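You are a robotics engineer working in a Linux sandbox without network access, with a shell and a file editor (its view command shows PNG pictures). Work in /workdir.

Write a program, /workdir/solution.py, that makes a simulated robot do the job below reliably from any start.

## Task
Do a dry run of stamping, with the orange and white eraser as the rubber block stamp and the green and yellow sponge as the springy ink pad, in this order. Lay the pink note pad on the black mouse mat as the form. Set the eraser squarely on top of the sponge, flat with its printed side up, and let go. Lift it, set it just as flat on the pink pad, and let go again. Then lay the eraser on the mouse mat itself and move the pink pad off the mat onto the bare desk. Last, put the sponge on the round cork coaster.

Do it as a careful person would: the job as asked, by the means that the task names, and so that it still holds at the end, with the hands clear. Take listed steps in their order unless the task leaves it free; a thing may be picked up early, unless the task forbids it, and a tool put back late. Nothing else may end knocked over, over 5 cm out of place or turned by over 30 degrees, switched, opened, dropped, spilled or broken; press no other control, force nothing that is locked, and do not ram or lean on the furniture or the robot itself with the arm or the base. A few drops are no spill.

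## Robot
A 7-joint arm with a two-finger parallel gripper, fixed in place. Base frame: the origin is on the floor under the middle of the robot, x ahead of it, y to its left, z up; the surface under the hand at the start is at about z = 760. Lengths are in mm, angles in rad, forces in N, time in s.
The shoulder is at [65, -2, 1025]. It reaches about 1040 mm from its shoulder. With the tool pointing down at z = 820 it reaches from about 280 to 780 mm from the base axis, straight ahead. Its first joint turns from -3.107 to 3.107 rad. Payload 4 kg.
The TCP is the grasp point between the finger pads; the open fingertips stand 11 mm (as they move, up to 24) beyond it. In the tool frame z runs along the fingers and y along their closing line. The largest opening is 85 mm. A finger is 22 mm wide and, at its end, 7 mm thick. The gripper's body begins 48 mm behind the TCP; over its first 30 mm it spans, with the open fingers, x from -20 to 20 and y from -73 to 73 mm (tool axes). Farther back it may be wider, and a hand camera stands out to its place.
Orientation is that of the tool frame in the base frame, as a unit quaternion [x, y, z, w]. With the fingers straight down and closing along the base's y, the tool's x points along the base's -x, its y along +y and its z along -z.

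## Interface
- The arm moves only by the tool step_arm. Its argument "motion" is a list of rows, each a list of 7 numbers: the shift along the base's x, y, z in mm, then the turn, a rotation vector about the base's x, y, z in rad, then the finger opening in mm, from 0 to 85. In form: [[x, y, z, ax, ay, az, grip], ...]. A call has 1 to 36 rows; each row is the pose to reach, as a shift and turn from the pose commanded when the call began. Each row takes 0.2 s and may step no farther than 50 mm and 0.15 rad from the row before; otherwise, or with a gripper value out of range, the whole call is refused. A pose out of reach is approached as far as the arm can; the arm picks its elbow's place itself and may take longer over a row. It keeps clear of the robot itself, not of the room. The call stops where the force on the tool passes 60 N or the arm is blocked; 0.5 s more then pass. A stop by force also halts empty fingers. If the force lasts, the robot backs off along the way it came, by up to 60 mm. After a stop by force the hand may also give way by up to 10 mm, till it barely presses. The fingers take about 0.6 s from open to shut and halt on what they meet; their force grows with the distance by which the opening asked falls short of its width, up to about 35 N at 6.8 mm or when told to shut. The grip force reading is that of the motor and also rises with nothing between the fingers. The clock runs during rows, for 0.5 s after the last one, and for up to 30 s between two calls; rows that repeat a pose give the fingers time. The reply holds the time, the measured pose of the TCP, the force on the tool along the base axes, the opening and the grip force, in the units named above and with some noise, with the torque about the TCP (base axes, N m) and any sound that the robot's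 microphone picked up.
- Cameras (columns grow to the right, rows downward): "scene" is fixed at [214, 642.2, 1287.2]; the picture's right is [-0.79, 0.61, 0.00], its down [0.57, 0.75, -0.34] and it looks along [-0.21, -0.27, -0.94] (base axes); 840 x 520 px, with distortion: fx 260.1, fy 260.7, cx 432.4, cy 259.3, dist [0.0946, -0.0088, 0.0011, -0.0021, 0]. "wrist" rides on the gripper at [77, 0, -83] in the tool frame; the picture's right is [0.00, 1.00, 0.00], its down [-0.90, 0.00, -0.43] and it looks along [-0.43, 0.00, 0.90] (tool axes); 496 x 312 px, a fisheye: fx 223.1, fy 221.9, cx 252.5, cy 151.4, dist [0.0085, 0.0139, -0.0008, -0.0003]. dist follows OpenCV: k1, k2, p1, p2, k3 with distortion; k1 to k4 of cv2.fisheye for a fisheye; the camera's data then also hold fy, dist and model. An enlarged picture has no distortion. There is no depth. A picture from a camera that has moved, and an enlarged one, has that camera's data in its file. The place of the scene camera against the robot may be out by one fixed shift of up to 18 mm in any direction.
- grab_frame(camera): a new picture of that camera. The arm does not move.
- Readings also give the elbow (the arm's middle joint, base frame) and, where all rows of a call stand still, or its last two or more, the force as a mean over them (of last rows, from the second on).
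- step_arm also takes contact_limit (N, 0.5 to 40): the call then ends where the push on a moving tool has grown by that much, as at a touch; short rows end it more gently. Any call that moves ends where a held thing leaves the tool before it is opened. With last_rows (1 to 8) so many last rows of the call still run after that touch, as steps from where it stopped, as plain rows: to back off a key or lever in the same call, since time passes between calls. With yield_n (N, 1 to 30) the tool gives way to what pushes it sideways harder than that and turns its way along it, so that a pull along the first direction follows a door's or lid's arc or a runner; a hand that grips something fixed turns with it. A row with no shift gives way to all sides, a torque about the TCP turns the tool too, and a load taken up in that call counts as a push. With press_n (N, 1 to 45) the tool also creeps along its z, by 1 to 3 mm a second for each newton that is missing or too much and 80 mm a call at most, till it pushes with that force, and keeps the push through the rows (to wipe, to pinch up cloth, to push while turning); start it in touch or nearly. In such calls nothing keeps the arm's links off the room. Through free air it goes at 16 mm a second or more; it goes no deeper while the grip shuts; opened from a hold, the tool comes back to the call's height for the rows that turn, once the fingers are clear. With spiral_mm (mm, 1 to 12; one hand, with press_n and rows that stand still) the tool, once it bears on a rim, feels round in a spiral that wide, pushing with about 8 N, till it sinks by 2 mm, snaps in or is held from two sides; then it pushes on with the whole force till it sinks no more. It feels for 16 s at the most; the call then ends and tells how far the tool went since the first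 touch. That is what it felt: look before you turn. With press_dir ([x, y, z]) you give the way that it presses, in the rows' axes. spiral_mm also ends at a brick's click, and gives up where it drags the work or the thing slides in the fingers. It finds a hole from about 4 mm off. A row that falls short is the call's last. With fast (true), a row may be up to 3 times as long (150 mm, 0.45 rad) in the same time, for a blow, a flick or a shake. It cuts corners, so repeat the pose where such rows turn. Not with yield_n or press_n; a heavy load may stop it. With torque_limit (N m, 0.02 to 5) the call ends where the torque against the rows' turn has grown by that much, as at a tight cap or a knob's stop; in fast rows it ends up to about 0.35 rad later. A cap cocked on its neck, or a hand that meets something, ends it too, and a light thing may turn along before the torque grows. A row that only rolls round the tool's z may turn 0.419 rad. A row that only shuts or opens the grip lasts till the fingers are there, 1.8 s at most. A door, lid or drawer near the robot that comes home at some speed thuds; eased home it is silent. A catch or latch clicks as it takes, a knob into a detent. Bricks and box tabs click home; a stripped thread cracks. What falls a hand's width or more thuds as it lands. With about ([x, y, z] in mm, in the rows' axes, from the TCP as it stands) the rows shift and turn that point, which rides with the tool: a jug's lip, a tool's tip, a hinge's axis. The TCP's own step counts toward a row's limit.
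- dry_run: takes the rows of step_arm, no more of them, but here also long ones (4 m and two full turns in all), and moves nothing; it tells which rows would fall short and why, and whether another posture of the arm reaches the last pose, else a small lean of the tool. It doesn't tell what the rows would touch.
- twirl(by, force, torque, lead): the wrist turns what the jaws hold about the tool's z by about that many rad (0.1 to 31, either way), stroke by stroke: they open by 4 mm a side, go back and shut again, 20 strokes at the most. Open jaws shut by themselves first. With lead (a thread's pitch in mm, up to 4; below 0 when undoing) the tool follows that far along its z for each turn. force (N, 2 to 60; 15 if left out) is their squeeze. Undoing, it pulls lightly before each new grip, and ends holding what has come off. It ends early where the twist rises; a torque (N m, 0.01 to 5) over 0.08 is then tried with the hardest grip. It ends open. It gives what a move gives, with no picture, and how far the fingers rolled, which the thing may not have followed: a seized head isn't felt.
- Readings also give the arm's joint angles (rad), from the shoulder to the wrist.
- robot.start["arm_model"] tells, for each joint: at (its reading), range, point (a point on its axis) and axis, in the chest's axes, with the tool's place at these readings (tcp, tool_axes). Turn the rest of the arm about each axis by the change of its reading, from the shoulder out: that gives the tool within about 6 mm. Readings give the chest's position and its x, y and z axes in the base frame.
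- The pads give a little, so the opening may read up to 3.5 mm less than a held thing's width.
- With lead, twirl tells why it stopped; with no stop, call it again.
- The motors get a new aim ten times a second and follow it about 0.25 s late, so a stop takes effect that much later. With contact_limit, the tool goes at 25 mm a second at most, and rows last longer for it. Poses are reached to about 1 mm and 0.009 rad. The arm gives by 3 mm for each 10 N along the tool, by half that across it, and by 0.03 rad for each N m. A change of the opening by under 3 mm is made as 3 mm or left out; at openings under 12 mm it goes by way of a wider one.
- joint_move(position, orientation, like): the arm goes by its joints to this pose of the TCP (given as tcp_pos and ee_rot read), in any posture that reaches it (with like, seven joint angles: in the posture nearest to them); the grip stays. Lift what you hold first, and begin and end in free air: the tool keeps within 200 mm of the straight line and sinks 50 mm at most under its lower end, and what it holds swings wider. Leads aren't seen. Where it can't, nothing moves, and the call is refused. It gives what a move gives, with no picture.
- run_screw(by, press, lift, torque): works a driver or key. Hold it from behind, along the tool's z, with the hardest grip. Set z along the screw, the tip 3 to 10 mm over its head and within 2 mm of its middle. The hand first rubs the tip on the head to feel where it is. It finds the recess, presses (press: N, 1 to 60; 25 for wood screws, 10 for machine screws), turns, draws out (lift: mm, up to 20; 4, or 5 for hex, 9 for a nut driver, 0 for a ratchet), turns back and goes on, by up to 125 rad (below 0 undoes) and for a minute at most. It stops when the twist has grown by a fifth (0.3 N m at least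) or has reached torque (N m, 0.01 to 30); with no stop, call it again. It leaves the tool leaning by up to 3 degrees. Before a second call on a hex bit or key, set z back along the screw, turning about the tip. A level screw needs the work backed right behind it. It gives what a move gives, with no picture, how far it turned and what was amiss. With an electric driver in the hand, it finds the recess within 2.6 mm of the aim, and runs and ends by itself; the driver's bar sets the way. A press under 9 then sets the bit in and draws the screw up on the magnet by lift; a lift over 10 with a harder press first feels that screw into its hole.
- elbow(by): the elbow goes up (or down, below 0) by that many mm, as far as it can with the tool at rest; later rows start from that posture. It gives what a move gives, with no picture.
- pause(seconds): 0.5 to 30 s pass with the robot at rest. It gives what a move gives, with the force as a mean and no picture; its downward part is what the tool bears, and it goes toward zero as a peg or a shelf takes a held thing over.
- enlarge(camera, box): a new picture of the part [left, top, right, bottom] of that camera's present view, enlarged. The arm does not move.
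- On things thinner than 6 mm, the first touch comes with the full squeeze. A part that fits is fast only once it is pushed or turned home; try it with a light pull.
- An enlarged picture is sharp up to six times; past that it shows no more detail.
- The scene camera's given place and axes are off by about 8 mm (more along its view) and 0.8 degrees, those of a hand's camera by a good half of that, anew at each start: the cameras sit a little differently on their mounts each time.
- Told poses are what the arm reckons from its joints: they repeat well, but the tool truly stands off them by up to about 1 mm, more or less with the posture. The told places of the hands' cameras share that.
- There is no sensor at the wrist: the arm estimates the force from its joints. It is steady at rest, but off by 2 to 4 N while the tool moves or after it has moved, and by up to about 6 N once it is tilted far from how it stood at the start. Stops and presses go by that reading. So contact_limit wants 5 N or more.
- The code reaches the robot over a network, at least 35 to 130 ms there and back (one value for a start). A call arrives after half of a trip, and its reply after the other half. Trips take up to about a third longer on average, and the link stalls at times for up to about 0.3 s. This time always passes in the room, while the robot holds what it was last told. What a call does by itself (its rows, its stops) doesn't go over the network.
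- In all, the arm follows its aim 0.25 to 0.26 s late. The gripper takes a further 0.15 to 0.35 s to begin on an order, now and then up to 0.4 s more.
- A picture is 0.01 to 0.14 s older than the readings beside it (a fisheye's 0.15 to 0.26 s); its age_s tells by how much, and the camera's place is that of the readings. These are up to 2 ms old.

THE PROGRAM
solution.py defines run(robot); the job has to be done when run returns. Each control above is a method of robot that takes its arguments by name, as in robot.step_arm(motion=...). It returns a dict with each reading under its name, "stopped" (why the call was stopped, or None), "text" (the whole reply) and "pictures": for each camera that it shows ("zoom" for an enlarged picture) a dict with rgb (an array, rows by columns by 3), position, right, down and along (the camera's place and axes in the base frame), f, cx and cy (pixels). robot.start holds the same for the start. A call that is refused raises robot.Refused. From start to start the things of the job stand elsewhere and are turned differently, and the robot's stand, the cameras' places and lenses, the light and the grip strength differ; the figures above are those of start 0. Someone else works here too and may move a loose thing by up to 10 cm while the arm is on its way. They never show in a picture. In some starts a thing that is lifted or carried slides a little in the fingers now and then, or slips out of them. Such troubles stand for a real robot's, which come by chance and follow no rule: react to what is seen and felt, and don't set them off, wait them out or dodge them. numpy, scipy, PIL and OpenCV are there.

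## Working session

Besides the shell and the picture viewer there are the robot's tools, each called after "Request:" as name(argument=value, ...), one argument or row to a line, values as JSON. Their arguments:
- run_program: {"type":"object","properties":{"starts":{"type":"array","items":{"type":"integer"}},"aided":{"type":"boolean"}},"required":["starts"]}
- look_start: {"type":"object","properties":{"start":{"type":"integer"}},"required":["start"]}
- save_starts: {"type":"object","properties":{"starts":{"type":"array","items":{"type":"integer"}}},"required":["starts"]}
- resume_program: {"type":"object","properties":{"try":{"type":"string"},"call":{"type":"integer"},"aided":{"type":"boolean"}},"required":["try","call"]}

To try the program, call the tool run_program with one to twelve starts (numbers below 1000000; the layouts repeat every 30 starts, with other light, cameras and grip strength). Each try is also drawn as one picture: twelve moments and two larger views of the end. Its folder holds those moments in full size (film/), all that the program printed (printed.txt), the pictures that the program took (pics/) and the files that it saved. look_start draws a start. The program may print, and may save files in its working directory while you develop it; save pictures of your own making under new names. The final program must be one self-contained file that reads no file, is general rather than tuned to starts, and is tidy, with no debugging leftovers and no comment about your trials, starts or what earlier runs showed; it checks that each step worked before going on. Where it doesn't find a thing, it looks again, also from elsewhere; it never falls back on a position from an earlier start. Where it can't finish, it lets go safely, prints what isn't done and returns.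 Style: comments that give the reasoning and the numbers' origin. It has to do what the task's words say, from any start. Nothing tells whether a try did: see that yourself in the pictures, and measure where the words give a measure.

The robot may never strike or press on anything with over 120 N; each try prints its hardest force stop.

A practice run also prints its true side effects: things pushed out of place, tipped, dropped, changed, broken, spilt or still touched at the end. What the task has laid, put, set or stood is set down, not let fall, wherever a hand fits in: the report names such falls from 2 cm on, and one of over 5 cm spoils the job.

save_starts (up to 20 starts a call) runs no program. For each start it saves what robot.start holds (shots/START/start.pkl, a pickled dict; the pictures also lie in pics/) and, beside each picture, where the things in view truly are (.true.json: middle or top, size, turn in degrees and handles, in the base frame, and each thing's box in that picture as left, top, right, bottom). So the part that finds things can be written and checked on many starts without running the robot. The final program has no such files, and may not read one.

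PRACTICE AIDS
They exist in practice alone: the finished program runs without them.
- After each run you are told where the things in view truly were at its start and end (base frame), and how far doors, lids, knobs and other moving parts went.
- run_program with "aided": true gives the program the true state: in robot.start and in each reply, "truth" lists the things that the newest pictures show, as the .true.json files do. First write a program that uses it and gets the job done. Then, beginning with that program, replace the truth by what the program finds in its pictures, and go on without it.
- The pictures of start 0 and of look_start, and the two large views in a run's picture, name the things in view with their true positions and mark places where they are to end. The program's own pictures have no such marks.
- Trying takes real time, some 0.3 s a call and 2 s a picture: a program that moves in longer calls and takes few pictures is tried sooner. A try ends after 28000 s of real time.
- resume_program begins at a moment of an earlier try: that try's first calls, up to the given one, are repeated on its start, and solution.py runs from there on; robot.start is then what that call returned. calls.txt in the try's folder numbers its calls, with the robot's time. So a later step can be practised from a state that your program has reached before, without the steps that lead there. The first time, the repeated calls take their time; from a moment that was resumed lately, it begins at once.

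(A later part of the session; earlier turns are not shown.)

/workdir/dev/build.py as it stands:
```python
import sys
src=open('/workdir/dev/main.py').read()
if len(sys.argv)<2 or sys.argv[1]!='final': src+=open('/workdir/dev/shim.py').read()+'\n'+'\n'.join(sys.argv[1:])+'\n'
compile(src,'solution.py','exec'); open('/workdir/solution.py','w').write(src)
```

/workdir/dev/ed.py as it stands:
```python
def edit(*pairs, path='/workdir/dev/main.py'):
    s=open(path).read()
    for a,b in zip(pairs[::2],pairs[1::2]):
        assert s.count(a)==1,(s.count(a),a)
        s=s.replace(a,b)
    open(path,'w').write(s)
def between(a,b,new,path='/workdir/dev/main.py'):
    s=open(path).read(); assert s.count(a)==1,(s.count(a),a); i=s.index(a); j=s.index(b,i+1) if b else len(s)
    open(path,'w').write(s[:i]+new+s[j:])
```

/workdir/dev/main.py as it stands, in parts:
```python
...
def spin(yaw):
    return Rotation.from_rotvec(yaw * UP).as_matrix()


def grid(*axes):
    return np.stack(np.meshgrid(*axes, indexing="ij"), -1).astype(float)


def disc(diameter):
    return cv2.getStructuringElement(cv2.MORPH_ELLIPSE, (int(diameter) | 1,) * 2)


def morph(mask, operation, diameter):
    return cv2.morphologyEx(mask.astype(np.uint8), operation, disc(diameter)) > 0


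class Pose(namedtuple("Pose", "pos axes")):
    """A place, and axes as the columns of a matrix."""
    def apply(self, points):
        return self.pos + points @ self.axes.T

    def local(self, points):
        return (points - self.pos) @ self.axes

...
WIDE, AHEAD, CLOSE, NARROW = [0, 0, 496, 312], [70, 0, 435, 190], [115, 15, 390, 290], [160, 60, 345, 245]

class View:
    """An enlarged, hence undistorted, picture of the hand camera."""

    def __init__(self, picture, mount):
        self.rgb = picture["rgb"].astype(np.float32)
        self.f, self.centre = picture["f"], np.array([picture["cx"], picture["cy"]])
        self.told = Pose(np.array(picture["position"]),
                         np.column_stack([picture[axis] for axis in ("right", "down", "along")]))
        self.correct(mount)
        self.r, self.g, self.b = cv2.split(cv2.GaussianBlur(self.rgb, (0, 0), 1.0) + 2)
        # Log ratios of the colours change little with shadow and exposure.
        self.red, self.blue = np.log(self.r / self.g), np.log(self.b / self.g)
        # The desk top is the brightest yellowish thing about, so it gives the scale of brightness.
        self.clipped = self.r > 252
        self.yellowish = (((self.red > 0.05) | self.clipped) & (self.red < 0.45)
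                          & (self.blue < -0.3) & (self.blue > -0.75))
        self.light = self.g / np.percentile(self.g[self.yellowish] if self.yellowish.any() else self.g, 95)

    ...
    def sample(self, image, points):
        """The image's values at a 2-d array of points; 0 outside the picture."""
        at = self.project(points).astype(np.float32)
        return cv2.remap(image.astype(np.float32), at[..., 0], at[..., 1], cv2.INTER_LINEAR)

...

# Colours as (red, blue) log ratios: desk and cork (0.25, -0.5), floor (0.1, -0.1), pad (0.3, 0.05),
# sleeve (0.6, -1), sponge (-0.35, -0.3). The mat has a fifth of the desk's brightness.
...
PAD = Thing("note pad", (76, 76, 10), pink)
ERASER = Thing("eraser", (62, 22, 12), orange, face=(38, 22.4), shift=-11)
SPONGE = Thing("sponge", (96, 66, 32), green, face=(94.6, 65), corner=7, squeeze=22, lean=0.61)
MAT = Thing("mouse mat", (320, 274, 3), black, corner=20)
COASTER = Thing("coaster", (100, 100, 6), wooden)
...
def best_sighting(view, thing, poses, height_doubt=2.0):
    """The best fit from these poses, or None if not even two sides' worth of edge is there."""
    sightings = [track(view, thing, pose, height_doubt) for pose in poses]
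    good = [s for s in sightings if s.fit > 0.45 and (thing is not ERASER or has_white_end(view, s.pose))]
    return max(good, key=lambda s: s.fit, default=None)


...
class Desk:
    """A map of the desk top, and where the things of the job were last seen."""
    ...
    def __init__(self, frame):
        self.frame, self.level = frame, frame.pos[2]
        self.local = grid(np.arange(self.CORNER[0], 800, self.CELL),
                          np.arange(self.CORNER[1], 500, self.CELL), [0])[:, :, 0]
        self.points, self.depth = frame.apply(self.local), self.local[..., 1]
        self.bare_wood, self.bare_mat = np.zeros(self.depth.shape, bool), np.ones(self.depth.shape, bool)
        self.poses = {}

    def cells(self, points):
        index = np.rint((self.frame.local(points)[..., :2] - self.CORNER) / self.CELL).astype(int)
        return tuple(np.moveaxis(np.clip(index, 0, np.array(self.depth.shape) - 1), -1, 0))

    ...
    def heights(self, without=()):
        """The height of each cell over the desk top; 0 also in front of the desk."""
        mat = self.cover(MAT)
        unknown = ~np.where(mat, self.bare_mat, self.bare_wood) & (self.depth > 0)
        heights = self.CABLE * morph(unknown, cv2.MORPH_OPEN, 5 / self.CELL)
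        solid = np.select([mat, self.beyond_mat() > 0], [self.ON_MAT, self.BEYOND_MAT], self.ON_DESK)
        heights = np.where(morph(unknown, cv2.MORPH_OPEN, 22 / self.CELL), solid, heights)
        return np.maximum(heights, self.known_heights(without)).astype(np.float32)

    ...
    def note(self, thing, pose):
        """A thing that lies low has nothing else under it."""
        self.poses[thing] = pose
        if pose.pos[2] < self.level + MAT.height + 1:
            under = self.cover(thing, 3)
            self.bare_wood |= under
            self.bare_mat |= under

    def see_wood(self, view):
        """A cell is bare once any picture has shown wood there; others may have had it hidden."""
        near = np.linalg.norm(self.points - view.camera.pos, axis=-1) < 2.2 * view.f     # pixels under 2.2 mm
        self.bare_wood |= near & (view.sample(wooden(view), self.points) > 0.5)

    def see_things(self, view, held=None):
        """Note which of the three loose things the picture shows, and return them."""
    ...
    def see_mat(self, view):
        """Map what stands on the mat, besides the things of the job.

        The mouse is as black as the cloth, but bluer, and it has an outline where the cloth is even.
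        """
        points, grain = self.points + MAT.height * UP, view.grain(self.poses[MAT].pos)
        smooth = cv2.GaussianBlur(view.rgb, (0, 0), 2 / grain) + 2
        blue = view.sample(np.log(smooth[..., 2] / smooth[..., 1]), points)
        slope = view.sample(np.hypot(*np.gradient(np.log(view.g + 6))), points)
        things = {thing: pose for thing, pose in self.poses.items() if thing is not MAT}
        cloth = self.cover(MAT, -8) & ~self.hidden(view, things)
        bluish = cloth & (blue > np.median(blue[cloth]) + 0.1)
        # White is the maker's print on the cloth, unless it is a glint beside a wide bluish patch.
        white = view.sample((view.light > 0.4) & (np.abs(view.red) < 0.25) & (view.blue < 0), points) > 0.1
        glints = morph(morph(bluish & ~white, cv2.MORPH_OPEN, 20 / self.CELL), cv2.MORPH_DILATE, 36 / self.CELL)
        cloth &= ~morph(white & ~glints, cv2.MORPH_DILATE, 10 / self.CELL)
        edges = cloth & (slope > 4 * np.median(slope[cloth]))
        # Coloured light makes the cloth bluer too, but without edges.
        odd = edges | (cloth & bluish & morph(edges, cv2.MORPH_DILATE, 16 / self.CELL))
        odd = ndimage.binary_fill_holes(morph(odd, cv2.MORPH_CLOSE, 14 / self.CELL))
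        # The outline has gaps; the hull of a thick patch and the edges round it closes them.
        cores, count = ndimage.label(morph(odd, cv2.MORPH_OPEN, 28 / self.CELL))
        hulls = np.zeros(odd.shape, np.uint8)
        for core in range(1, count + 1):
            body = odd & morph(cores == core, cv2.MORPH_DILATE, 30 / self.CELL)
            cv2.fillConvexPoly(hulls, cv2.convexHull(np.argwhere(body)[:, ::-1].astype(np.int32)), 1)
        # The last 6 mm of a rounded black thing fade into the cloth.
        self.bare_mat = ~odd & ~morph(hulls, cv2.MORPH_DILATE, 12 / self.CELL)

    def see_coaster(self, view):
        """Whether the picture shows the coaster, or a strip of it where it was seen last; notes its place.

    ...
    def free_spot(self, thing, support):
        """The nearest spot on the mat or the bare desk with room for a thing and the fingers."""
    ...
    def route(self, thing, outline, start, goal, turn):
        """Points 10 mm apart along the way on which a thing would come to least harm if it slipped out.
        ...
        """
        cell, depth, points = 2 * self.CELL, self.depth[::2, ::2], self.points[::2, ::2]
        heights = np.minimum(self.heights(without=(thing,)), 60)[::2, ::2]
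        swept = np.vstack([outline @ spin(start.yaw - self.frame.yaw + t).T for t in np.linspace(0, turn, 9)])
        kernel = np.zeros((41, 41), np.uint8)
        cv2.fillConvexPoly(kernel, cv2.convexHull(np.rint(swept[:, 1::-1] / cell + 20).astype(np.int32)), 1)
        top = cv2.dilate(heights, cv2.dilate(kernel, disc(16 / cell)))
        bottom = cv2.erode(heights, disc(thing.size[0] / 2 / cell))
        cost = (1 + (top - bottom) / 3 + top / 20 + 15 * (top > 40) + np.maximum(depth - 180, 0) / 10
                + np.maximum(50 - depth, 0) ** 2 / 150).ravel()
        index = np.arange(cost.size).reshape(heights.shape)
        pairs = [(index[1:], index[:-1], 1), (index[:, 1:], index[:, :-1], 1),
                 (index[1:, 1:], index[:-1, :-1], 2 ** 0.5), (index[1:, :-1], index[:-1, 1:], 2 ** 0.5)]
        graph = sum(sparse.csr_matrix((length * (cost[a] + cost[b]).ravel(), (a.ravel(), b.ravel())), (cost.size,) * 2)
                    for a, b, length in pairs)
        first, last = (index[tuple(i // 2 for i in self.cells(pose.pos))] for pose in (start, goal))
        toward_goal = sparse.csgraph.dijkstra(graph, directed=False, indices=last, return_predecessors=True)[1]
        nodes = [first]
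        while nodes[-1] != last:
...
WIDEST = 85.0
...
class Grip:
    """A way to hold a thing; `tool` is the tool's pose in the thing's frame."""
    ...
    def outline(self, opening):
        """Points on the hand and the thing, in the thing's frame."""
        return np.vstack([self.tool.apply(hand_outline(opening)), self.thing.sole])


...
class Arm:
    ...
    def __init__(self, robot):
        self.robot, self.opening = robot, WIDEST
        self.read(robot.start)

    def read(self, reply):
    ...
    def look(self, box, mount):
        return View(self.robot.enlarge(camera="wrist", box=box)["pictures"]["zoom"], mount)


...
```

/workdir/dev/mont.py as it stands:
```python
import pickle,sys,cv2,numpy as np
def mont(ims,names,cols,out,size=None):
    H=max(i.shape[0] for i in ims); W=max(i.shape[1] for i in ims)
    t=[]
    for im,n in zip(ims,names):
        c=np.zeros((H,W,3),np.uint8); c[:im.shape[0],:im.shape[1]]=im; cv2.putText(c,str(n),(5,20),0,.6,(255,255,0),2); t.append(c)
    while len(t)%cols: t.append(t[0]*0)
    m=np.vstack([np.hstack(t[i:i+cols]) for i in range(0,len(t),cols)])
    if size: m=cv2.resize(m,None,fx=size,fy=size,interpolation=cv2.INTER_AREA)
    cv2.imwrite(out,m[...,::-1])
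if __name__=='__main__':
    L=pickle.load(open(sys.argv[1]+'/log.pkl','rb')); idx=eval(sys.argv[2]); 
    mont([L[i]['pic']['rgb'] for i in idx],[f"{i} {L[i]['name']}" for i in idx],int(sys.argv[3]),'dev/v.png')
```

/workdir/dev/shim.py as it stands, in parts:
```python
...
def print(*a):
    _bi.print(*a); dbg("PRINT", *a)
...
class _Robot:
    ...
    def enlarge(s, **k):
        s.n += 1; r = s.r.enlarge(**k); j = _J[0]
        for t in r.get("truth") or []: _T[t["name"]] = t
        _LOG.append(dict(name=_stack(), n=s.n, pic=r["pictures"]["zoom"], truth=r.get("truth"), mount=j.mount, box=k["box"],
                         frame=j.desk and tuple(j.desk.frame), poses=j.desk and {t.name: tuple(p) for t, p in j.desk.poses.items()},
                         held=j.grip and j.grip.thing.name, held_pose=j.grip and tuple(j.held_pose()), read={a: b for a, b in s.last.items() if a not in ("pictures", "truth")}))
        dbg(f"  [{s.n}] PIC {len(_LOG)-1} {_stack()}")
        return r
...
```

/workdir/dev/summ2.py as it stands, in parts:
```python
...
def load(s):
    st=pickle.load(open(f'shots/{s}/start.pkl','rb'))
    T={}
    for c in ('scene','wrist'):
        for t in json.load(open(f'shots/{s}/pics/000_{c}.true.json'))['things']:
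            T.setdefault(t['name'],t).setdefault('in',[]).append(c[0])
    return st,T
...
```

View /workdir/dev/v.png

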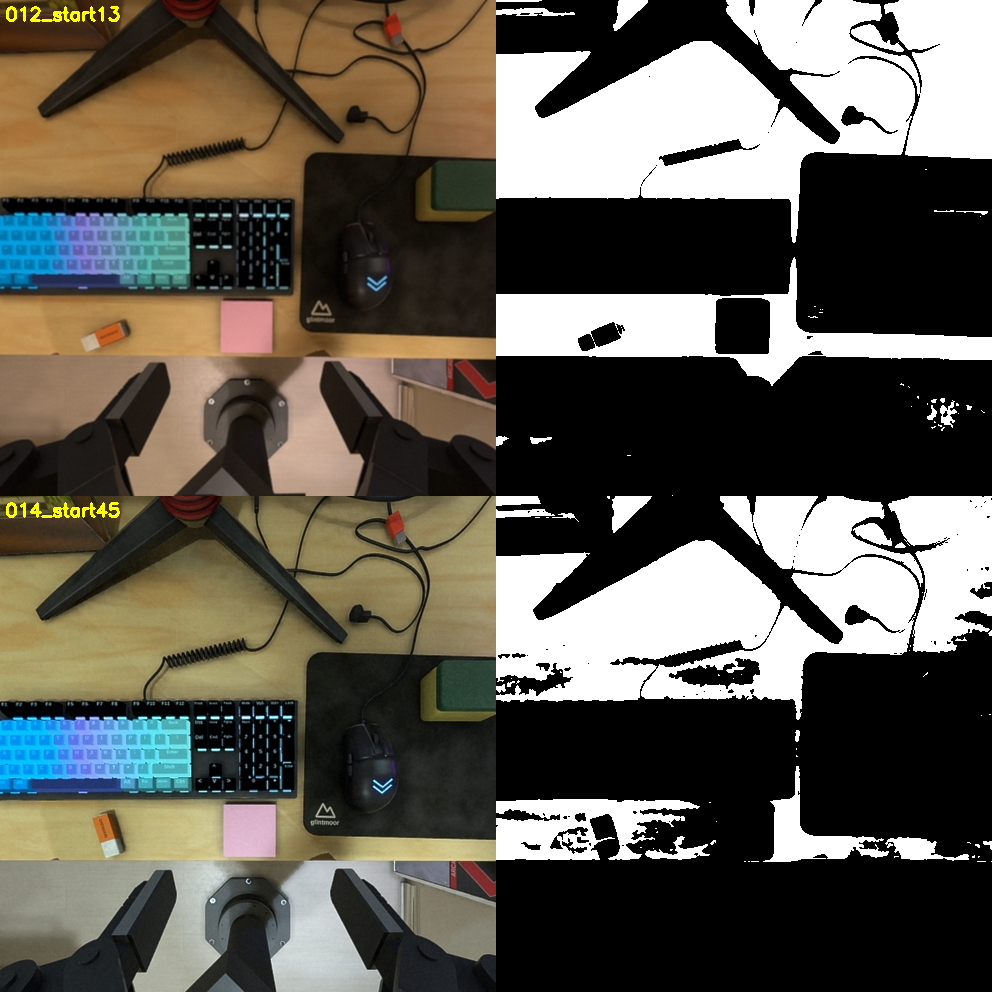

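```bash
cd /workdir; ls runs/014_start45 runs/014_start45/pics | head -20; ls shots | tr '\n' ' '
```

```text
runs/014_start45:
calls.txt
film
film.png
log.pkl
maps.pkl
out.txt
pics
printed.txt
solution.py

runs/014_start45/pics:
000_scene.json
000_scene.png
000_wrist.json
000_wrist.png
005_zoom.json
005_zoom.png
007_zoom.json
007_zoom.png
0 1 10 11 12 13 14 15 16 17 18 19 2 20 21 22 23 24 25 26 27 28 29 3 4 5 6 7 8 9 
```

Request:
save_starts(
  starts=[30,31,33,34,36,37,38,40,41,42,44,45,46,47,48,49,50,51,52,53],
)

```text
shots/30: start.pkl, pics/000_scene.true.json, pics/000_wrist.true.json
shots/31: start.pkl, pics/000_scene.true.json, pics/000_wrist.true.json
shots/33: start.pkl, pics/000_scene.true.json, pics/000_wrist.true.json
shots/34: start.pkl, pics/000_scene.true.json, pics/000_wrist.true.json
shots/36: start.pkl, pics/000_scene.true.json, pics/000_wrist.true.json
shots/37: start.pkl, pics/000_scene.true.json, pics/000_wrist.true.json
shots/38: start.pkl, pics/000_scene.true.json, pics/000_wrist.true.json
shots/40: start.pkl, pics/000_scene.true.json, pics/000_wrist.true.json
shots/41: start.pkl, pics/000_scene.true.json, pics/000_wrist.true.json
shots/42: start.pkl, pics/000_scene.true.json, pics/000_wrist.true.json
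shots/44: start.pkl, pics/000_scene.true.json, pics/000_wrist.true.json
shots/45: start.pkl, pics/000_scene.true.json, pics/000_wrist.true.json
shots/46: start.pkl, pics/000_scene.true.json, pics/000_wrist.true.json
shots/47: start.pkl, pics/000_scene.true.json, pics/000_wrist.true.json
shots/48: start.pkl, pics/000_scene.true.json, pics/000_wrist.true.json
shots/49: start.pkl, pics/000_scene.true.json, pics/000_wrist.true.json
shots/50: start.pkl, pics/000_scene.true.json, pics/000_wrist.true.json
shots/51: start.pkl, pics/000_scene.true.json, pics/000_wrist.true.json
shots/52: start.pkl, pics/000_scene.true.json, pics/000_wrist.true.json
shots/53: start.pkl, pics/000_scene.true.json, pics/000_wrist.true.json
```

```bash
cd /workdir; cat > dev/t17.py <<'E'
import pickle,glob,sys,numpy as np,cv2
sys.path.insert(0,'dev')
from main import *
from mont import mont
def cast(rgb):
    r,g,b=cv2.split(cv2.GaussianBlur(rgb.astype(np.float32),(0,0),1.0)+2)
    red,blue=np.log(r/g),np.log(b/g)
    m=(red>-0.15)&(red<0.5)&(blue<-0.25)&(blue>-0.8)&(r<250)
    m&=g>0.7*np.percentile(g[m],95)
    return np.median(red[m]),np.median(blue[m]),m
ims=[];names=[]
seen=set()
for run in sorted(glob.glob('runs/00[789]*')+glob.glob('runs/01*')):
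    s=run.split('start')[1]
    if s in seen: continue
    try: L=pickle.load(open(run+'/log.pkl','rb')); i=next(i for i,l in enumerate(L) if l['frame'] is not None and l['box']==AHEAD)
    except Exception: continue
    seen.add(s); l=L[i]
    v=View(l['pic'],l['mount']); fr=Pose(*l['frame'])
    P=fr.apply(grid(np.arange(-300,250,2),np.arange(8,28,2),[0])[:,:,0])
    r,b=[v.sample(x,P).ravel() for x in (v.red,v.blue)]; ok=(b<-0.2)&(r<0.45)&(v.sample(v.g,P).ravel()>0)
    im=cv2.imread(run+'/pics/000_wrist.png')[...,::-1]; c=cast(im)
    pv=View(L[3]['pic'],L[3]['mount']); h,w=pv.red.shape; pad=[np.median(x[h//2-30:h//2+30,w//2-30:w//2+30]) for x in (pv.red,pv.blue,pv.r)]
    print(s,'station',np.round([np.median(r[ok]),np.median(b[ok])],2),'start',np.round(c[:2],2),round(c[2].mean(),2),'pad',np.round(pad,2))
C=[]
for f in sorted(glob.glob('shots/*/start.pkl')):
    im=pickle.load(open(f,'rb'))['pictures']['wrist']['rgb']; c=cast(im); C.append((*c[:2],c[2].mean(),int(f.split('/')[1])))
C=np.array(C); print(np.sort(C[:,0]).round(2)); print(np.sort(C[:,1]).round(2)); print(C[:,2].min())
for k in np.r_[np.argsort(C[:,0])[[0,1,2,-1,-2]],np.argmax(C[:,1])]:
    ims.append(pickle.load(open(f'shots/{int(C[k,3])}/start.pkl','rb'))['pictures']['wrist']['rgb']); names.append(f'{int(C[k,3])} {C[k,:2].round(2)}')
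mont(ims,names,3,'dev/v.png')
E
python3 dev/t17.py
```

```text
2 station [ 0.2  -0.48] start [ 0.17 -0.37] 0.16 pad [3.3000e-01 3.0000e-02 2.3979e+02]
9 station [ 0.21 -0.47] start [ 0.2 -0.4] 0.12 pad [3.6000e-01 6.0000e-02 1.8056e+02]
1 station [ 0.19 -0.46] start [ 0.19 -0.45] 0.19 pad [3.5000e-01 2.0000e-02 1.8518e+02]
11 station [ 0.22 -0.5 ] start [ 0.18 -0.31] 0.23 pad [3.700e-01 2.000e-02 1.828e+02]
19 station [ 0.21 -0.47] start [ 0.2  -0.46] 0.15 pad [3.5000e-01 4.0000e-02 2.2873e+02]
22 station [ 0.23 -0.49] start [ 0.22 -0.46] 0.16 pad [3.9000e-01 4.0000e-02 1.7554e+02]
25 station [ 0.23 -0.51] start [ 0.21 -0.47] 0.16 pad [3.90e-01 1.00e-02 1.67e+02]
4 station [ 0.22 -0.5 ] start [ 0.2 -0.4] 0.17 pad [3.8000e-01 1.0000e-02 1.8581e+02]
6 station [ 0.14 -0.42] start [ 0.15 -0.43] 0.13 pad [2.8000e-01 1.1000e-01 1.9574e+02]
17 station [ 0.18 -0.48] start [ 0.13 -0.31] 0.21 pad [9.0000e-02 2.0000e-02 2.5657e+02]
16 station [ 0.24 -0.47] start [ 0.21 -0.42] 0.17 pad [3.1000e-01 5.0000e-02 2.5683e+02]
20 station [ 0.21 -0.5 ] start [ 0.17 -0.32] 0.21 pad [2.9000e-01 2.0000e-02 2.2399e+02]
13 station [ 0.26 -0.52] start [ 0.23 -0.33] 0.22 pad [  0.4   -0.   226.18]
5 station [ 0.21 -0.5 ] start [ 0.21 -0.48] 0.21 pad [3.4000e-01 2.0000e-02 1.9933e+02]
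30 station [ 0.19 -0.5 ] start [ 0.19 -0.5 ] 0.18 pad [3.2000e-01 4.0000e-02 2.1616e+02]
31 station [ 0.21 -0.47] start [ 0.21 -0.47] 0.13 pad [3.4000e-01 5.0000e-02 2.1241e+02]
33 station [ 0.19 -0.48] start [ 0.19 -0.48] 0.2 pad [3.3000e-01 3.0000e-02 2.2475e+02]
34 station [ 0.19 -0.49] start [ 0.17 -0.44] 0.2 pad [3.0000e-01 3.0000e-02 2.2542e+02]
36 station [ 0.21 -0.5 ] start [ 0.18 -0.31] 0.18 pad [3.5000e-01 2.0000e-02 2.1982e+02]
37 station [ 0.17 -0.46] start [ 0.18 -0.46] 0.15 pad [3.0000e-01 7.0000e-02 1.9752e+02]
38 station [ 0.19 -0.47] start [ 0.19 -0.48] 0.14 pad [3.0000e-01 4.0000e-02 1.7039e+02]
40 station [ 0.22 -0.44] start [ 0.22 -0.41] 0.11 pad [3.6000e-01 8.0000e-02 2.0242e+02]
41 station [ 0.2  -0.49] start [ 0.2  -0.45] 0.18 pad [3.2000e-01 3.0000e-02 2.3642e+02]
42 station [ 0.21 -0.51] start [ 0.21 -0.45] 0.22 pad [3.4000e-01 3.0000e-02 2.1839e+02]
44 station [ 0.22 -0.46] start [ 0.22 -0.45] 0.15 pad [3.5000e-01 7.0000e-02 2.2393e+02]
45 station [ 0.05 -0.39] start [ 0.07 -0.38] 0.1 pad [1.9000e-01 1.1000e-01 2.2314e+02]
[0.07 0.13 0.13 0.14 0.14 0.15 0.16 0.16 0.16 0.17 0.17 0.17 0.17 0.18
 0.18 0.18 0.18 0.18 0.19 0.19 0.19 0.19 0.19 0.19 0.19 0.2  0.2  0.2
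 0.2  0.2  0.2  0.2  0.2  0.21 0.21 0.21 0.21 0.21 0.21 0.22 0.22 0.22
 0.22 0.22 0.22 0.22 0.23 0.23 0.23 0.23]
[-0.51 -0.51 -0.5  -0.49 -0.49 -0.48 -0.48 -0.48 -0.48 -0.48 -0.47 -0.47
 -0.47 -0.47 -0.47 -0.46 -0.46 -0.46 -0.46 -0.46 -0.46 -0.46 -0.45 -0.45
 -0.45 -0.45 -0.44 -0.44 -0.43 -0.43 -0.43 -0.43 -0.43 -0.43 -0.42 -0.42
 -0.41 -0.41 -0.4  -0.4  -0.4  -0.39 -0.38 -0.37 -0.34 -0.33 -0.32 -0.31
 -0.31 -0.31]
0.0775563482216708
```

View /workdir/dev/v.png

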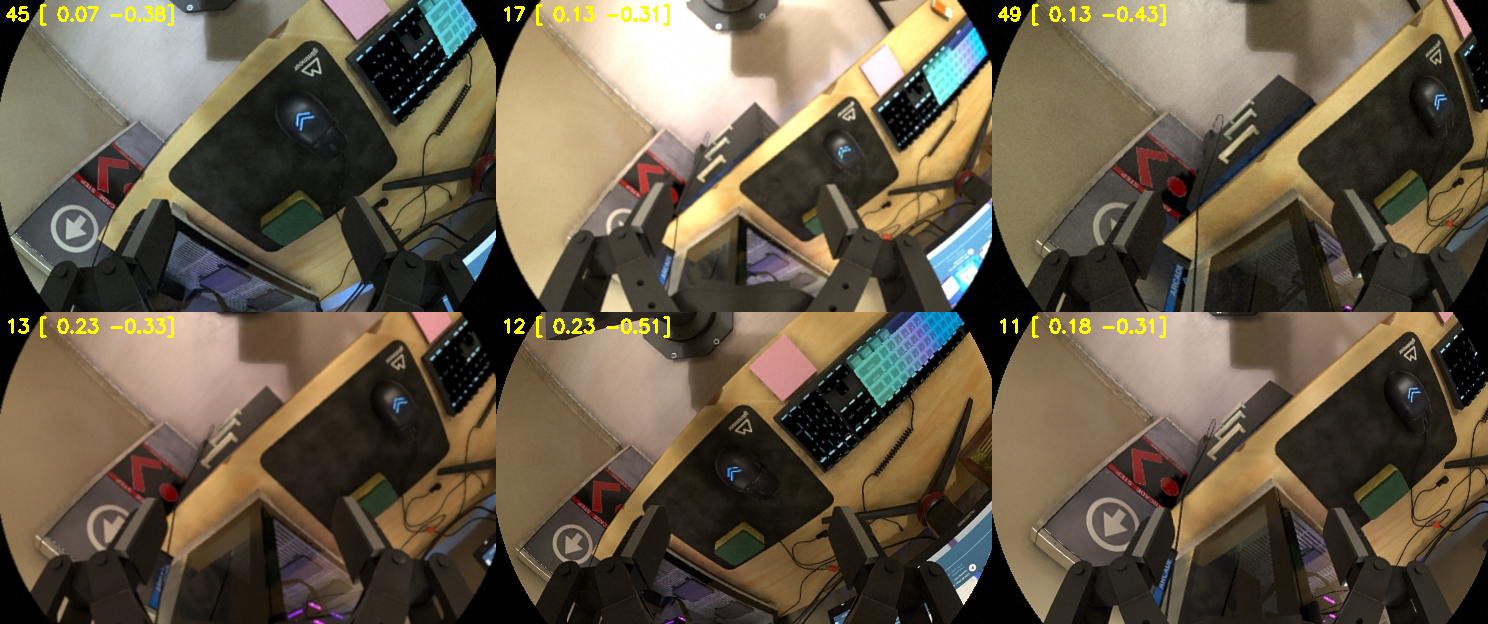

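```bash
cd /workdir; cat > dev/t18.py <<'E'
import pickle,glob,sys,os,numpy as np,cv2
sys.path.insert(0,'dev')
from main import *
if not os.path.exists('dev/cast.pkl'):
  D={}
  for run in sorted(glob.glob('runs/00[789]*')+glob.glob('runs/01*')):
    s=run.split('start')[1]
    if s in D: continue
    try: L=pickle.load(open(run+'/log.pkl','rb')); i=next(i for i,l in enumerate(L) if l['frame'] is not None and l['box']==AHEAD)
    except Exception: continue
    l=L[i]; v=View(l['pic'],l['mount']); fr=Pose(*l['frame'])
    P=fr.apply(grid(np.arange(-300,250,2),np.arange(8,28,2),[0])[:,:,0])
    r,b=[v.sample(x,P).ravel() for x in (v.red,v.blue)]; ok=(b<-0.2)&(r<0.45)&(v.sample(v.g,P).ravel()>0)
    D[s]=(np.array([np.median(r[ok]),np.median(b[ok])]),cv2.imread(run+'/pics/000_wrist.png')[...,::-1],L[0]['pic']['rgb'])
  pickle.dump(D,open('dev/cast.pkl','wb'))
D=pickle.load(open('dev/cast.pkl','rb'))
def cast(rgb,br,pc):
    r,g,b=cv2.split(cv2.GaussianBlur(rgb.astype(np.float32),(0,0),1.0)+2)
    red,blue=np.log(r/g),np.log(b/g)
    m=(red>-0.15)&(red<0.5)&(blue<-0.25)&(blue>-0.8)&(r<250)
    m&=g>br*np.percentile(g[m],95)
    m&=blue<np.percentile(blue[m],pc)
    return np.array([np.median(red[m]),np.median(blue[m])])
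for k in (1,2):
 for br in (0.7,0.85,0.95):
  for pc in (20,40,100):
    E=np.array([cast(d[k],br,pc)-d[0] for d in D.values()]); print(k,br,pc,E.mean(0).round(3),E.std(0).round(3),np.abs(E-np.median(E,0)).max(0).round(2))
E
python3 dev/t18.py
```

```text
1 0.7 20 [ 0.03  -0.041] [0.009 0.026] [0.02 0.06]
1 0.7 40 [ 0.018 -0.015] [0.008 0.028] [0.01 0.05]
1 0.7 100 [-0.011  0.059] [0.017 0.069] [0.04 0.16]
1 0.85 20 [ 0.02  -0.032] [0.01  0.025] [0.02 0.05]
1 0.85 40 [ 0.01  -0.013] [0.008 0.026] [0.02 0.08]
1 0.85 100 [-0.006  0.023] [0.011 0.037] [0.05 0.16]
1 0.95 20 [ 0.006 -0.01 ] [0.007 0.019] [0.02 0.05]
1 0.95 40 [0.    0.004] [0.006 0.018] [0.01 0.04]
1 0.95 100 [-0.011  0.036] [0.012 0.034] [0.06 0.14]
2 0.7 20 [ 0.025 -0.036] [0.007 0.015] [0.02 0.04]
2 0.7 40 [ 0.013 -0.009] [0.007 0.022] [0.02 0.06]
2 0.7 100 [-0.015  0.081] [0.018 0.054] [0.03 0.11]
2 0.85 20 [ 0.025 -0.043] [0.007 0.016] [0.02 0.04]
2 0.85 40 [ 0.011 -0.016] [0.008 0.023] [0.03 0.09]
2 0.85 100 [-0.011  0.049] [0.02  0.059] [0.06 0.16]
2 0.95 20 [ 0.017 -0.029] [0.008 0.019] [0.03 0.08]
2 0.95 40 [ 0.005 -0.008] [0.014 0.036] [0.07 0.18]
2 0.95 100 [-0.007  0.021] [0.013 0.037] [0.06 0.18]
```

```bash
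cd /workdir; python3 - <<'E'
import sys; sys.path.insert(0,'dev')
from ed import *
edit('''class View:
    """An enlarged, hence undistorted, picture of the hand camera."""

    def __init__(self, picture, mount):
''','''def white_balance(rgb):
    """Gains that give the desk top its usual colour. It is the brightest and yellowest of the yellowish things."""
    r, g, b = cv2.split(cv2.GaussianBlur(rgb.astype(np.float32), (0, 0), 1.0) + 2)
    red, blue = np.log(r / g), np.log(b / g)
    wood = (red > -0.15) & (red < 0.5) & (blue < -0.25) & (blue > -0.8) & (r < 250)
    if not wood.any():
        return np.ones(3)
    wood &= g >= 0.95 * np.percentile(g[wood], 95)
    wood &= blue <= np.percentile(blue[wood], 40)
    return np.exp([0.2 - np.median(red[wood]), 0, -0.48 - np.median(blue[wood])])


class View:
    """An enlarged, hence undistorted, picture of the hand camera."""

    def __init__(self, picture, mount, gains):
''',
'''        self.r, self.g, self.b = cv2.split(cv2.GaussianBlur(self.rgb, (0, 0), 1.0) + 2)
''','''        smooth = cv2.GaussianBlur(self.rgb, (0, 0), 1.0) + 2
        self.clipped = smooth[..., 0] > 252     # overexposed, so that gains would mean nothing
        self.r, self.g, self.b = cv2.split(np.where(self.clipped[..., None], smooth, smooth * np.float32(gains)))
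''',
'''        self.clipped = self.r > 252
''','',
'desk and cork (0.25, -0.5)','desk and cork (0.2, -0.48)',
'''        self.robot, self.opening = robot, WIDEST
''','''        self.robot, self.opening = robot, WIDEST
        self.gains = white_balance(robot.start["pictures"]["wrist"]["rgb"])
''',
'["pictures"]["zoom"], mount)','["pictures"]["zoom"], mount, self.gains)',
# mouse parallax
'''            body = odd & morph(cores == core, cv2.MORPH_DILATE, 30 / self.CELL)
            cv2.fillConvexPoly(hulls, cv2.convexHull(np.argwhere(body)[:, ::-1].astype(np.int32)), 1)
''','''            body = np.argwhere(odd & morph(cores == core, cv2.MORPH_DILATE, 30 / self.CELL))
            # What is seen of it may be its top, which stands a tenth nearer to the camera than it seems.
            body = np.vstack([body, 0.9 * body + 0.1 * np.array(self.cells(view.camera.pos))])
            cv2.fillConvexPoly(hulls, cv2.convexHull(np.rint(body[:, ::-1]).astype(np.int32)), 1)
''',
'''        cost = (1 + (top - bottom) / 3 + top / 20 + 15 * (top > 40) + np.maximum(depth - 180, 0) / 10
                + np.maximum(50 - depth, 0) ** 2 / 150).ravel()
''','''        # It would tumble off a step, and worst off the mouse; a fall off the desk could not be put right at all.
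        ground = ndimage.gaussian_filter((top - bottom) / 3 + top / 20 + 15 * (top > 40), 6 / cell)
        cost = (1 + ground + np.maximum(depth - 180, 0) / 10 + np.exp(np.minimum(45 - depth, 60) / 10)).ravel()
''')
edit('mount=j.mount,','mount=j.mount, gains=j.arm.gains,',path='/workdir/dev/shim.py')
E
cat > dev/off.py <<'E'
import pickle,glob,sys,numpy as np,cv2
sys.path.insert(0,'/workdir/dev')
from main import *
TH={t.name:t for t in (PAD,ERASER,SPONGE,MAT,COASTER)}
def load(run):
    L=pickle.load(open(run+'/log.pkl','rb')); g=white_balance(cv2.imread(run+'/pics/000_wrist.png')[...,::-1])
    for l in L: l['gains']=g
    return L
def view(l): return View(l['pic'],l['mount'],l['gains'])
def desk_at(L,i):
    l=L[i]; d=Desk(Pose(*l['frame']))
    for k in L[:i+1]:
        if k['frame'] is not None and not k['held']: d.see_wood(view(k))
    for n,p in l['poses'].items():
        if n=='mouse mat': d.poses[MAT]=Pose(*p)
    for n,p in l['poses'].items():
        if n!='mouse mat': d.note(TH[n],Pose(*p))
    return d
E
cat > dev/t19.py <<'E'
from off import *
from mont import mont
ims=[];names=[]
for run in sorted(glob.glob('runs/01[24]*')+glob.glob('runs/013_start3[0134]')+glob.glob('runs/011*1[67]')):
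    L=load(run); out=[]
    for i,l in enumerate(L):
        if 'survey_mat' not in l['name']: continue
        d=desk_at(L,i); v=view(l); d.poses[MAT]=best_sighting(v,MAT,[d.poses[MAT]],0).pose; d.see_things(v); d.see_mat(v)
        m=[t for t in l['truth'] if t['name']=='computer mouse'][0]; mp=Pose(np.r_[m['centre'][:2],d.level],spin(np.radians(m['yaw'])))
        q=np.abs(mp.local(d.points)[...,:2])/[33.5,63.5]; true=(q**2.5).sum(-1)<1
        h=d.heights(); miss=ndimage.distance_transform_edt(h<40)[true].max()*2
        front=d.depth[(h==45)].min()
        a=Pose(d.frame.apply(np.array([d.frame.local(mp.pos)[0]-170,44,0])),d.frame.axes); b=d.poses[PAD] if d.poses[PAD].pos[2]>d.level+1 else d.free_spot(PAD,MAT)
        g=Grip(PAD,1,0); o=g.outline(76); p=d.route(PAD,o[o[:,2]<25],a,b,0); loc=d.frame.local(p)
        hh=cv2.dilate(np.minimum(d.heights(without=(PAD,)),45),disc(5)); need=[(hh[d.cells(Pose(x,d.frame.axes).apply(o))]-o[:,2]).max() for x in p]
        gap=min(ndimage.distance_transform_edt(~true)[d.cells(Pose(x,d.frame.axes).apply(PAD.sole))].min()*2 for x in p)
        out.append(f"miss {miss:.0f} front {front:.0f} mindepth {loc[:,1].min():.0f} gap {gap:.0f} rise {max(need):.0f}")
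    print(run[5:],' | '.join(out))
E
cd /workdir; PYTHONPATH=dev python3 dev/t19.py
```

```text
Traceback (most recent call last):
  File "/workdir/dev/t19.py", line 1, in <module>
    from off import *
  File "/workdir/dev/off.py", line 1, in <module>
    import pickle,glob,sys,numpy as np,cv2
ModuleNotFoundError: No module named 'cv2'
```

```bash
cd /workdir; python3 dev/t19.py
```

```text
011_start16 miss 0 front 64 mindepth 32 gap 0 rise 45 | miss 0 front 70 mindepth 20 gap 12 rise 25
011_start17 miss 2 front 72 mindepth 20 gap 12 rise 7 | miss 0 front 60 mindepth 36 gap 0 rise 45
012_start13 miss 4 front 62 mindepth 28 gap 0 rise 45 | miss 4 front 68 mindepth 16 gap 16 rise 25
012_start20 miss 0 front 56 mindepth 32 gap 0 rise 45 | miss 2 front 60 mindepth 36 gap 0 rise 45
012_start22 miss 2 front 62 mindepth 32 gap 0 rise 45 | miss 0 front 62 mindepth 36 gap 0 rise 45
012_start5 miss 0 front 68 mindepth 16 gap 16 rise 33 | miss 0 front 60 mindepth 36 gap 0 rise 45
013_start30 miss 0 front 70 mindepth 16 gap 16 rise 33 | miss 0 front 66 mindepth 16 gap 16 rise 25 | miss 0 front 70 mindepth 20 gap 12 rise 25
013_start31 miss 0 front 54 mindepth 36 gap 0 rise 45 | miss 8 front 70 mindepth 20 gap 10 rise 25
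013_start33 miss 0 front 62 mindepth 36 gap 0 rise 45 | miss 0 front 62 mindepth 36 gap 0 rise 45
013_start34 miss 0 front 64 mindepth 32 gap 0 rise 45 | miss 0 front 68 mindepth 16 gap 16 rise 25
014_start36 miss 0 front 66 mindepth 16 gap 16 rise 7 | miss 0 front 66 mindepth 16 gap 16 rise 25
014_start37 miss 0 front 62 mindepth 36 gap 0 rise 45 | miss 0 front 64 mindepth 33 gap 0 rise 45 | miss 0 front 70 mindepth 20 gap 14 rise 25
014_start38 miss 0 front 62 mindepth 32 gap 0 rise 45 | miss 4 front 72 mindepth 20 gap 14 rise 25
014_start40 miss 0 front 64 mindepth 32 gap 0 rise 45 | miss 0 front 66 mindepth 16 gap 14 rise 25
014_start41 miss 4 front 70 mindepth 20 gap 12 rise 7 | miss 2 front 60 mindepth 36 gap 0 rise 45
014_start44 miss 0 front 60 mindepth 32 gap 0 rise 45 | miss 4 front 60 mindepth 36 gap 0 rise 45
014_start45 miss 0 front 54 mindepth 32 gap 0 rise 45 | miss 3 front 66 mindepth 16 gap 12 rise 25
```

```bash
cd /workdir; python3 - <<'E'
import sys; sys.path.insert(0,'dev')
from ed import *
edit('''        self.poses = {}
''','''        self.mouse, self.poses = self.ON_MAT, {}
''',
'[self.ON_MAT, self.BEYOND_MAT], self.ON_DESK)','[self.mouse, self.BEYOND_MAT], self.ON_DESK)',
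'''        self.bare_mat = ~odd & ~morph(hulls, cv2.MORPH_DILATE, 12 / self.CELL)
''','''        self.bare_mat = ~odd & ~morph(hulls, cv2.MORPH_DILATE, 12 / self.CELL)
        # Being rounded, it has its full height only some 14 mm inside that rim.
        self.mouse = np.minimum(10 + 2.5 * self.CELL * ndimage.distance_transform_edt(~self.bare_mat), self.ON_MAT)
''',
'''        ground = ndimage.gaussian_filter((top - bottom) / 3 + top / 20 + 15 * (top > 40), 6 / cell)
''','''        ground = (top - bottom) / 3 + top / 20 + 15 * (top > 40)
''')
E
sed -i 's/h<40/h<10/; s/(h==45)/(h>=12)\&(np.linalg.norm(d.points-mp.pos,axis=-1)<90)\&d.cover(MAT)/; s/rise {max(need):.0f}/rise {max(n for n,x in zip(need,p) if abs(mp.local(x)[0])<80):.0f}/' dev/t19.py; python3 dev/t19.py
```

```text
011_start16 miss 0 front 64 mindepth 24 gap 6 rise 20 | miss 0 front 70 mindepth 20 gap 4 rise 25
011_start17 miss 2 front 72 mindepth 20 gap 12 rise 3 | miss 0 front 60 mindepth 20 gap 10 rise 25
012_start13 miss 4 front 62 mindepth 24 gap 8 rise 25 | miss 4 front 68 mindepth 24 gap 6 rise 25
012_start20 miss 0 front 56 mindepth 16 gap 11 rise 21 | miss 2 front 60 mindepth 20 gap 6 rise 25
012_start22 miss 2 front 62 mindepth 24 gap 6 rise 25 | miss 0 front 62 mindepth 24 gap 6 rise 25
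012_start5 miss 0 front 68 mindepth 21 gap 8 rise 3 | miss 0 front 60 mindepth 20 gap 11 rise 25
013_start30 miss 0 front 70 mindepth 20 gap 12 rise 3 | miss 0 front 66 mindepth 24 gap 4 rise 25 | miss 0 front 70 mindepth 20 gap 12 rise 25
013_start31 miss 0 front 54 mindepth 16 gap 10 rise 25 | miss 8 front 70 mindepth 20 gap 6 rise 25
013_start33 miss 0 front 62 mindepth 24 gap 10 rise 25 | miss 0 front 62 mindepth 24 gap 8 rise 25
013_start34 miss 0 front 64 mindepth 24 gap 8 rise 20 | miss 0 front 68 mindepth 24 gap 8 rise 3
014_start36 miss 0 front 66 mindepth 24 gap 8 rise 15 | miss 0 front 66 mindepth 24 gap 8 rise 25
014_start37 miss 0 front 62 mindepth 24 gap 10 rise 25 | miss 0 front 64 mindepth 24 gap 10 rise 20 | miss 0 front 70 mindepth 20 gap 14 rise 25
014_start38 miss 0 front 62 mindepth 24 gap 10 rise 25 | miss 4 front 72 mindepth 20 gap 7 rise 25
014_start40 miss 0 front 64 mindepth 24 gap 6 rise 20 | miss 0 front 66 mindepth 24 gap 6 rise 25
014_start41 miss 4 front 70 mindepth 20 gap 12 rise 3 | miss 2 front 60 mindepth 20 gap 6 rise 25
014_start44 miss 0 front 60 mindepth 20 gap 12 rise 20 | miss 4 front 60 mindepth 20 gap 10 rise 25
014_start45 miss 0 front 54 mindepth 16 gap 12 rise 25 | miss 3 front 66 mindepth 24 gap 2 rise 25
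```

```bash
cd /workdir; python3 dev/build.py
```

```text
(no output)
```

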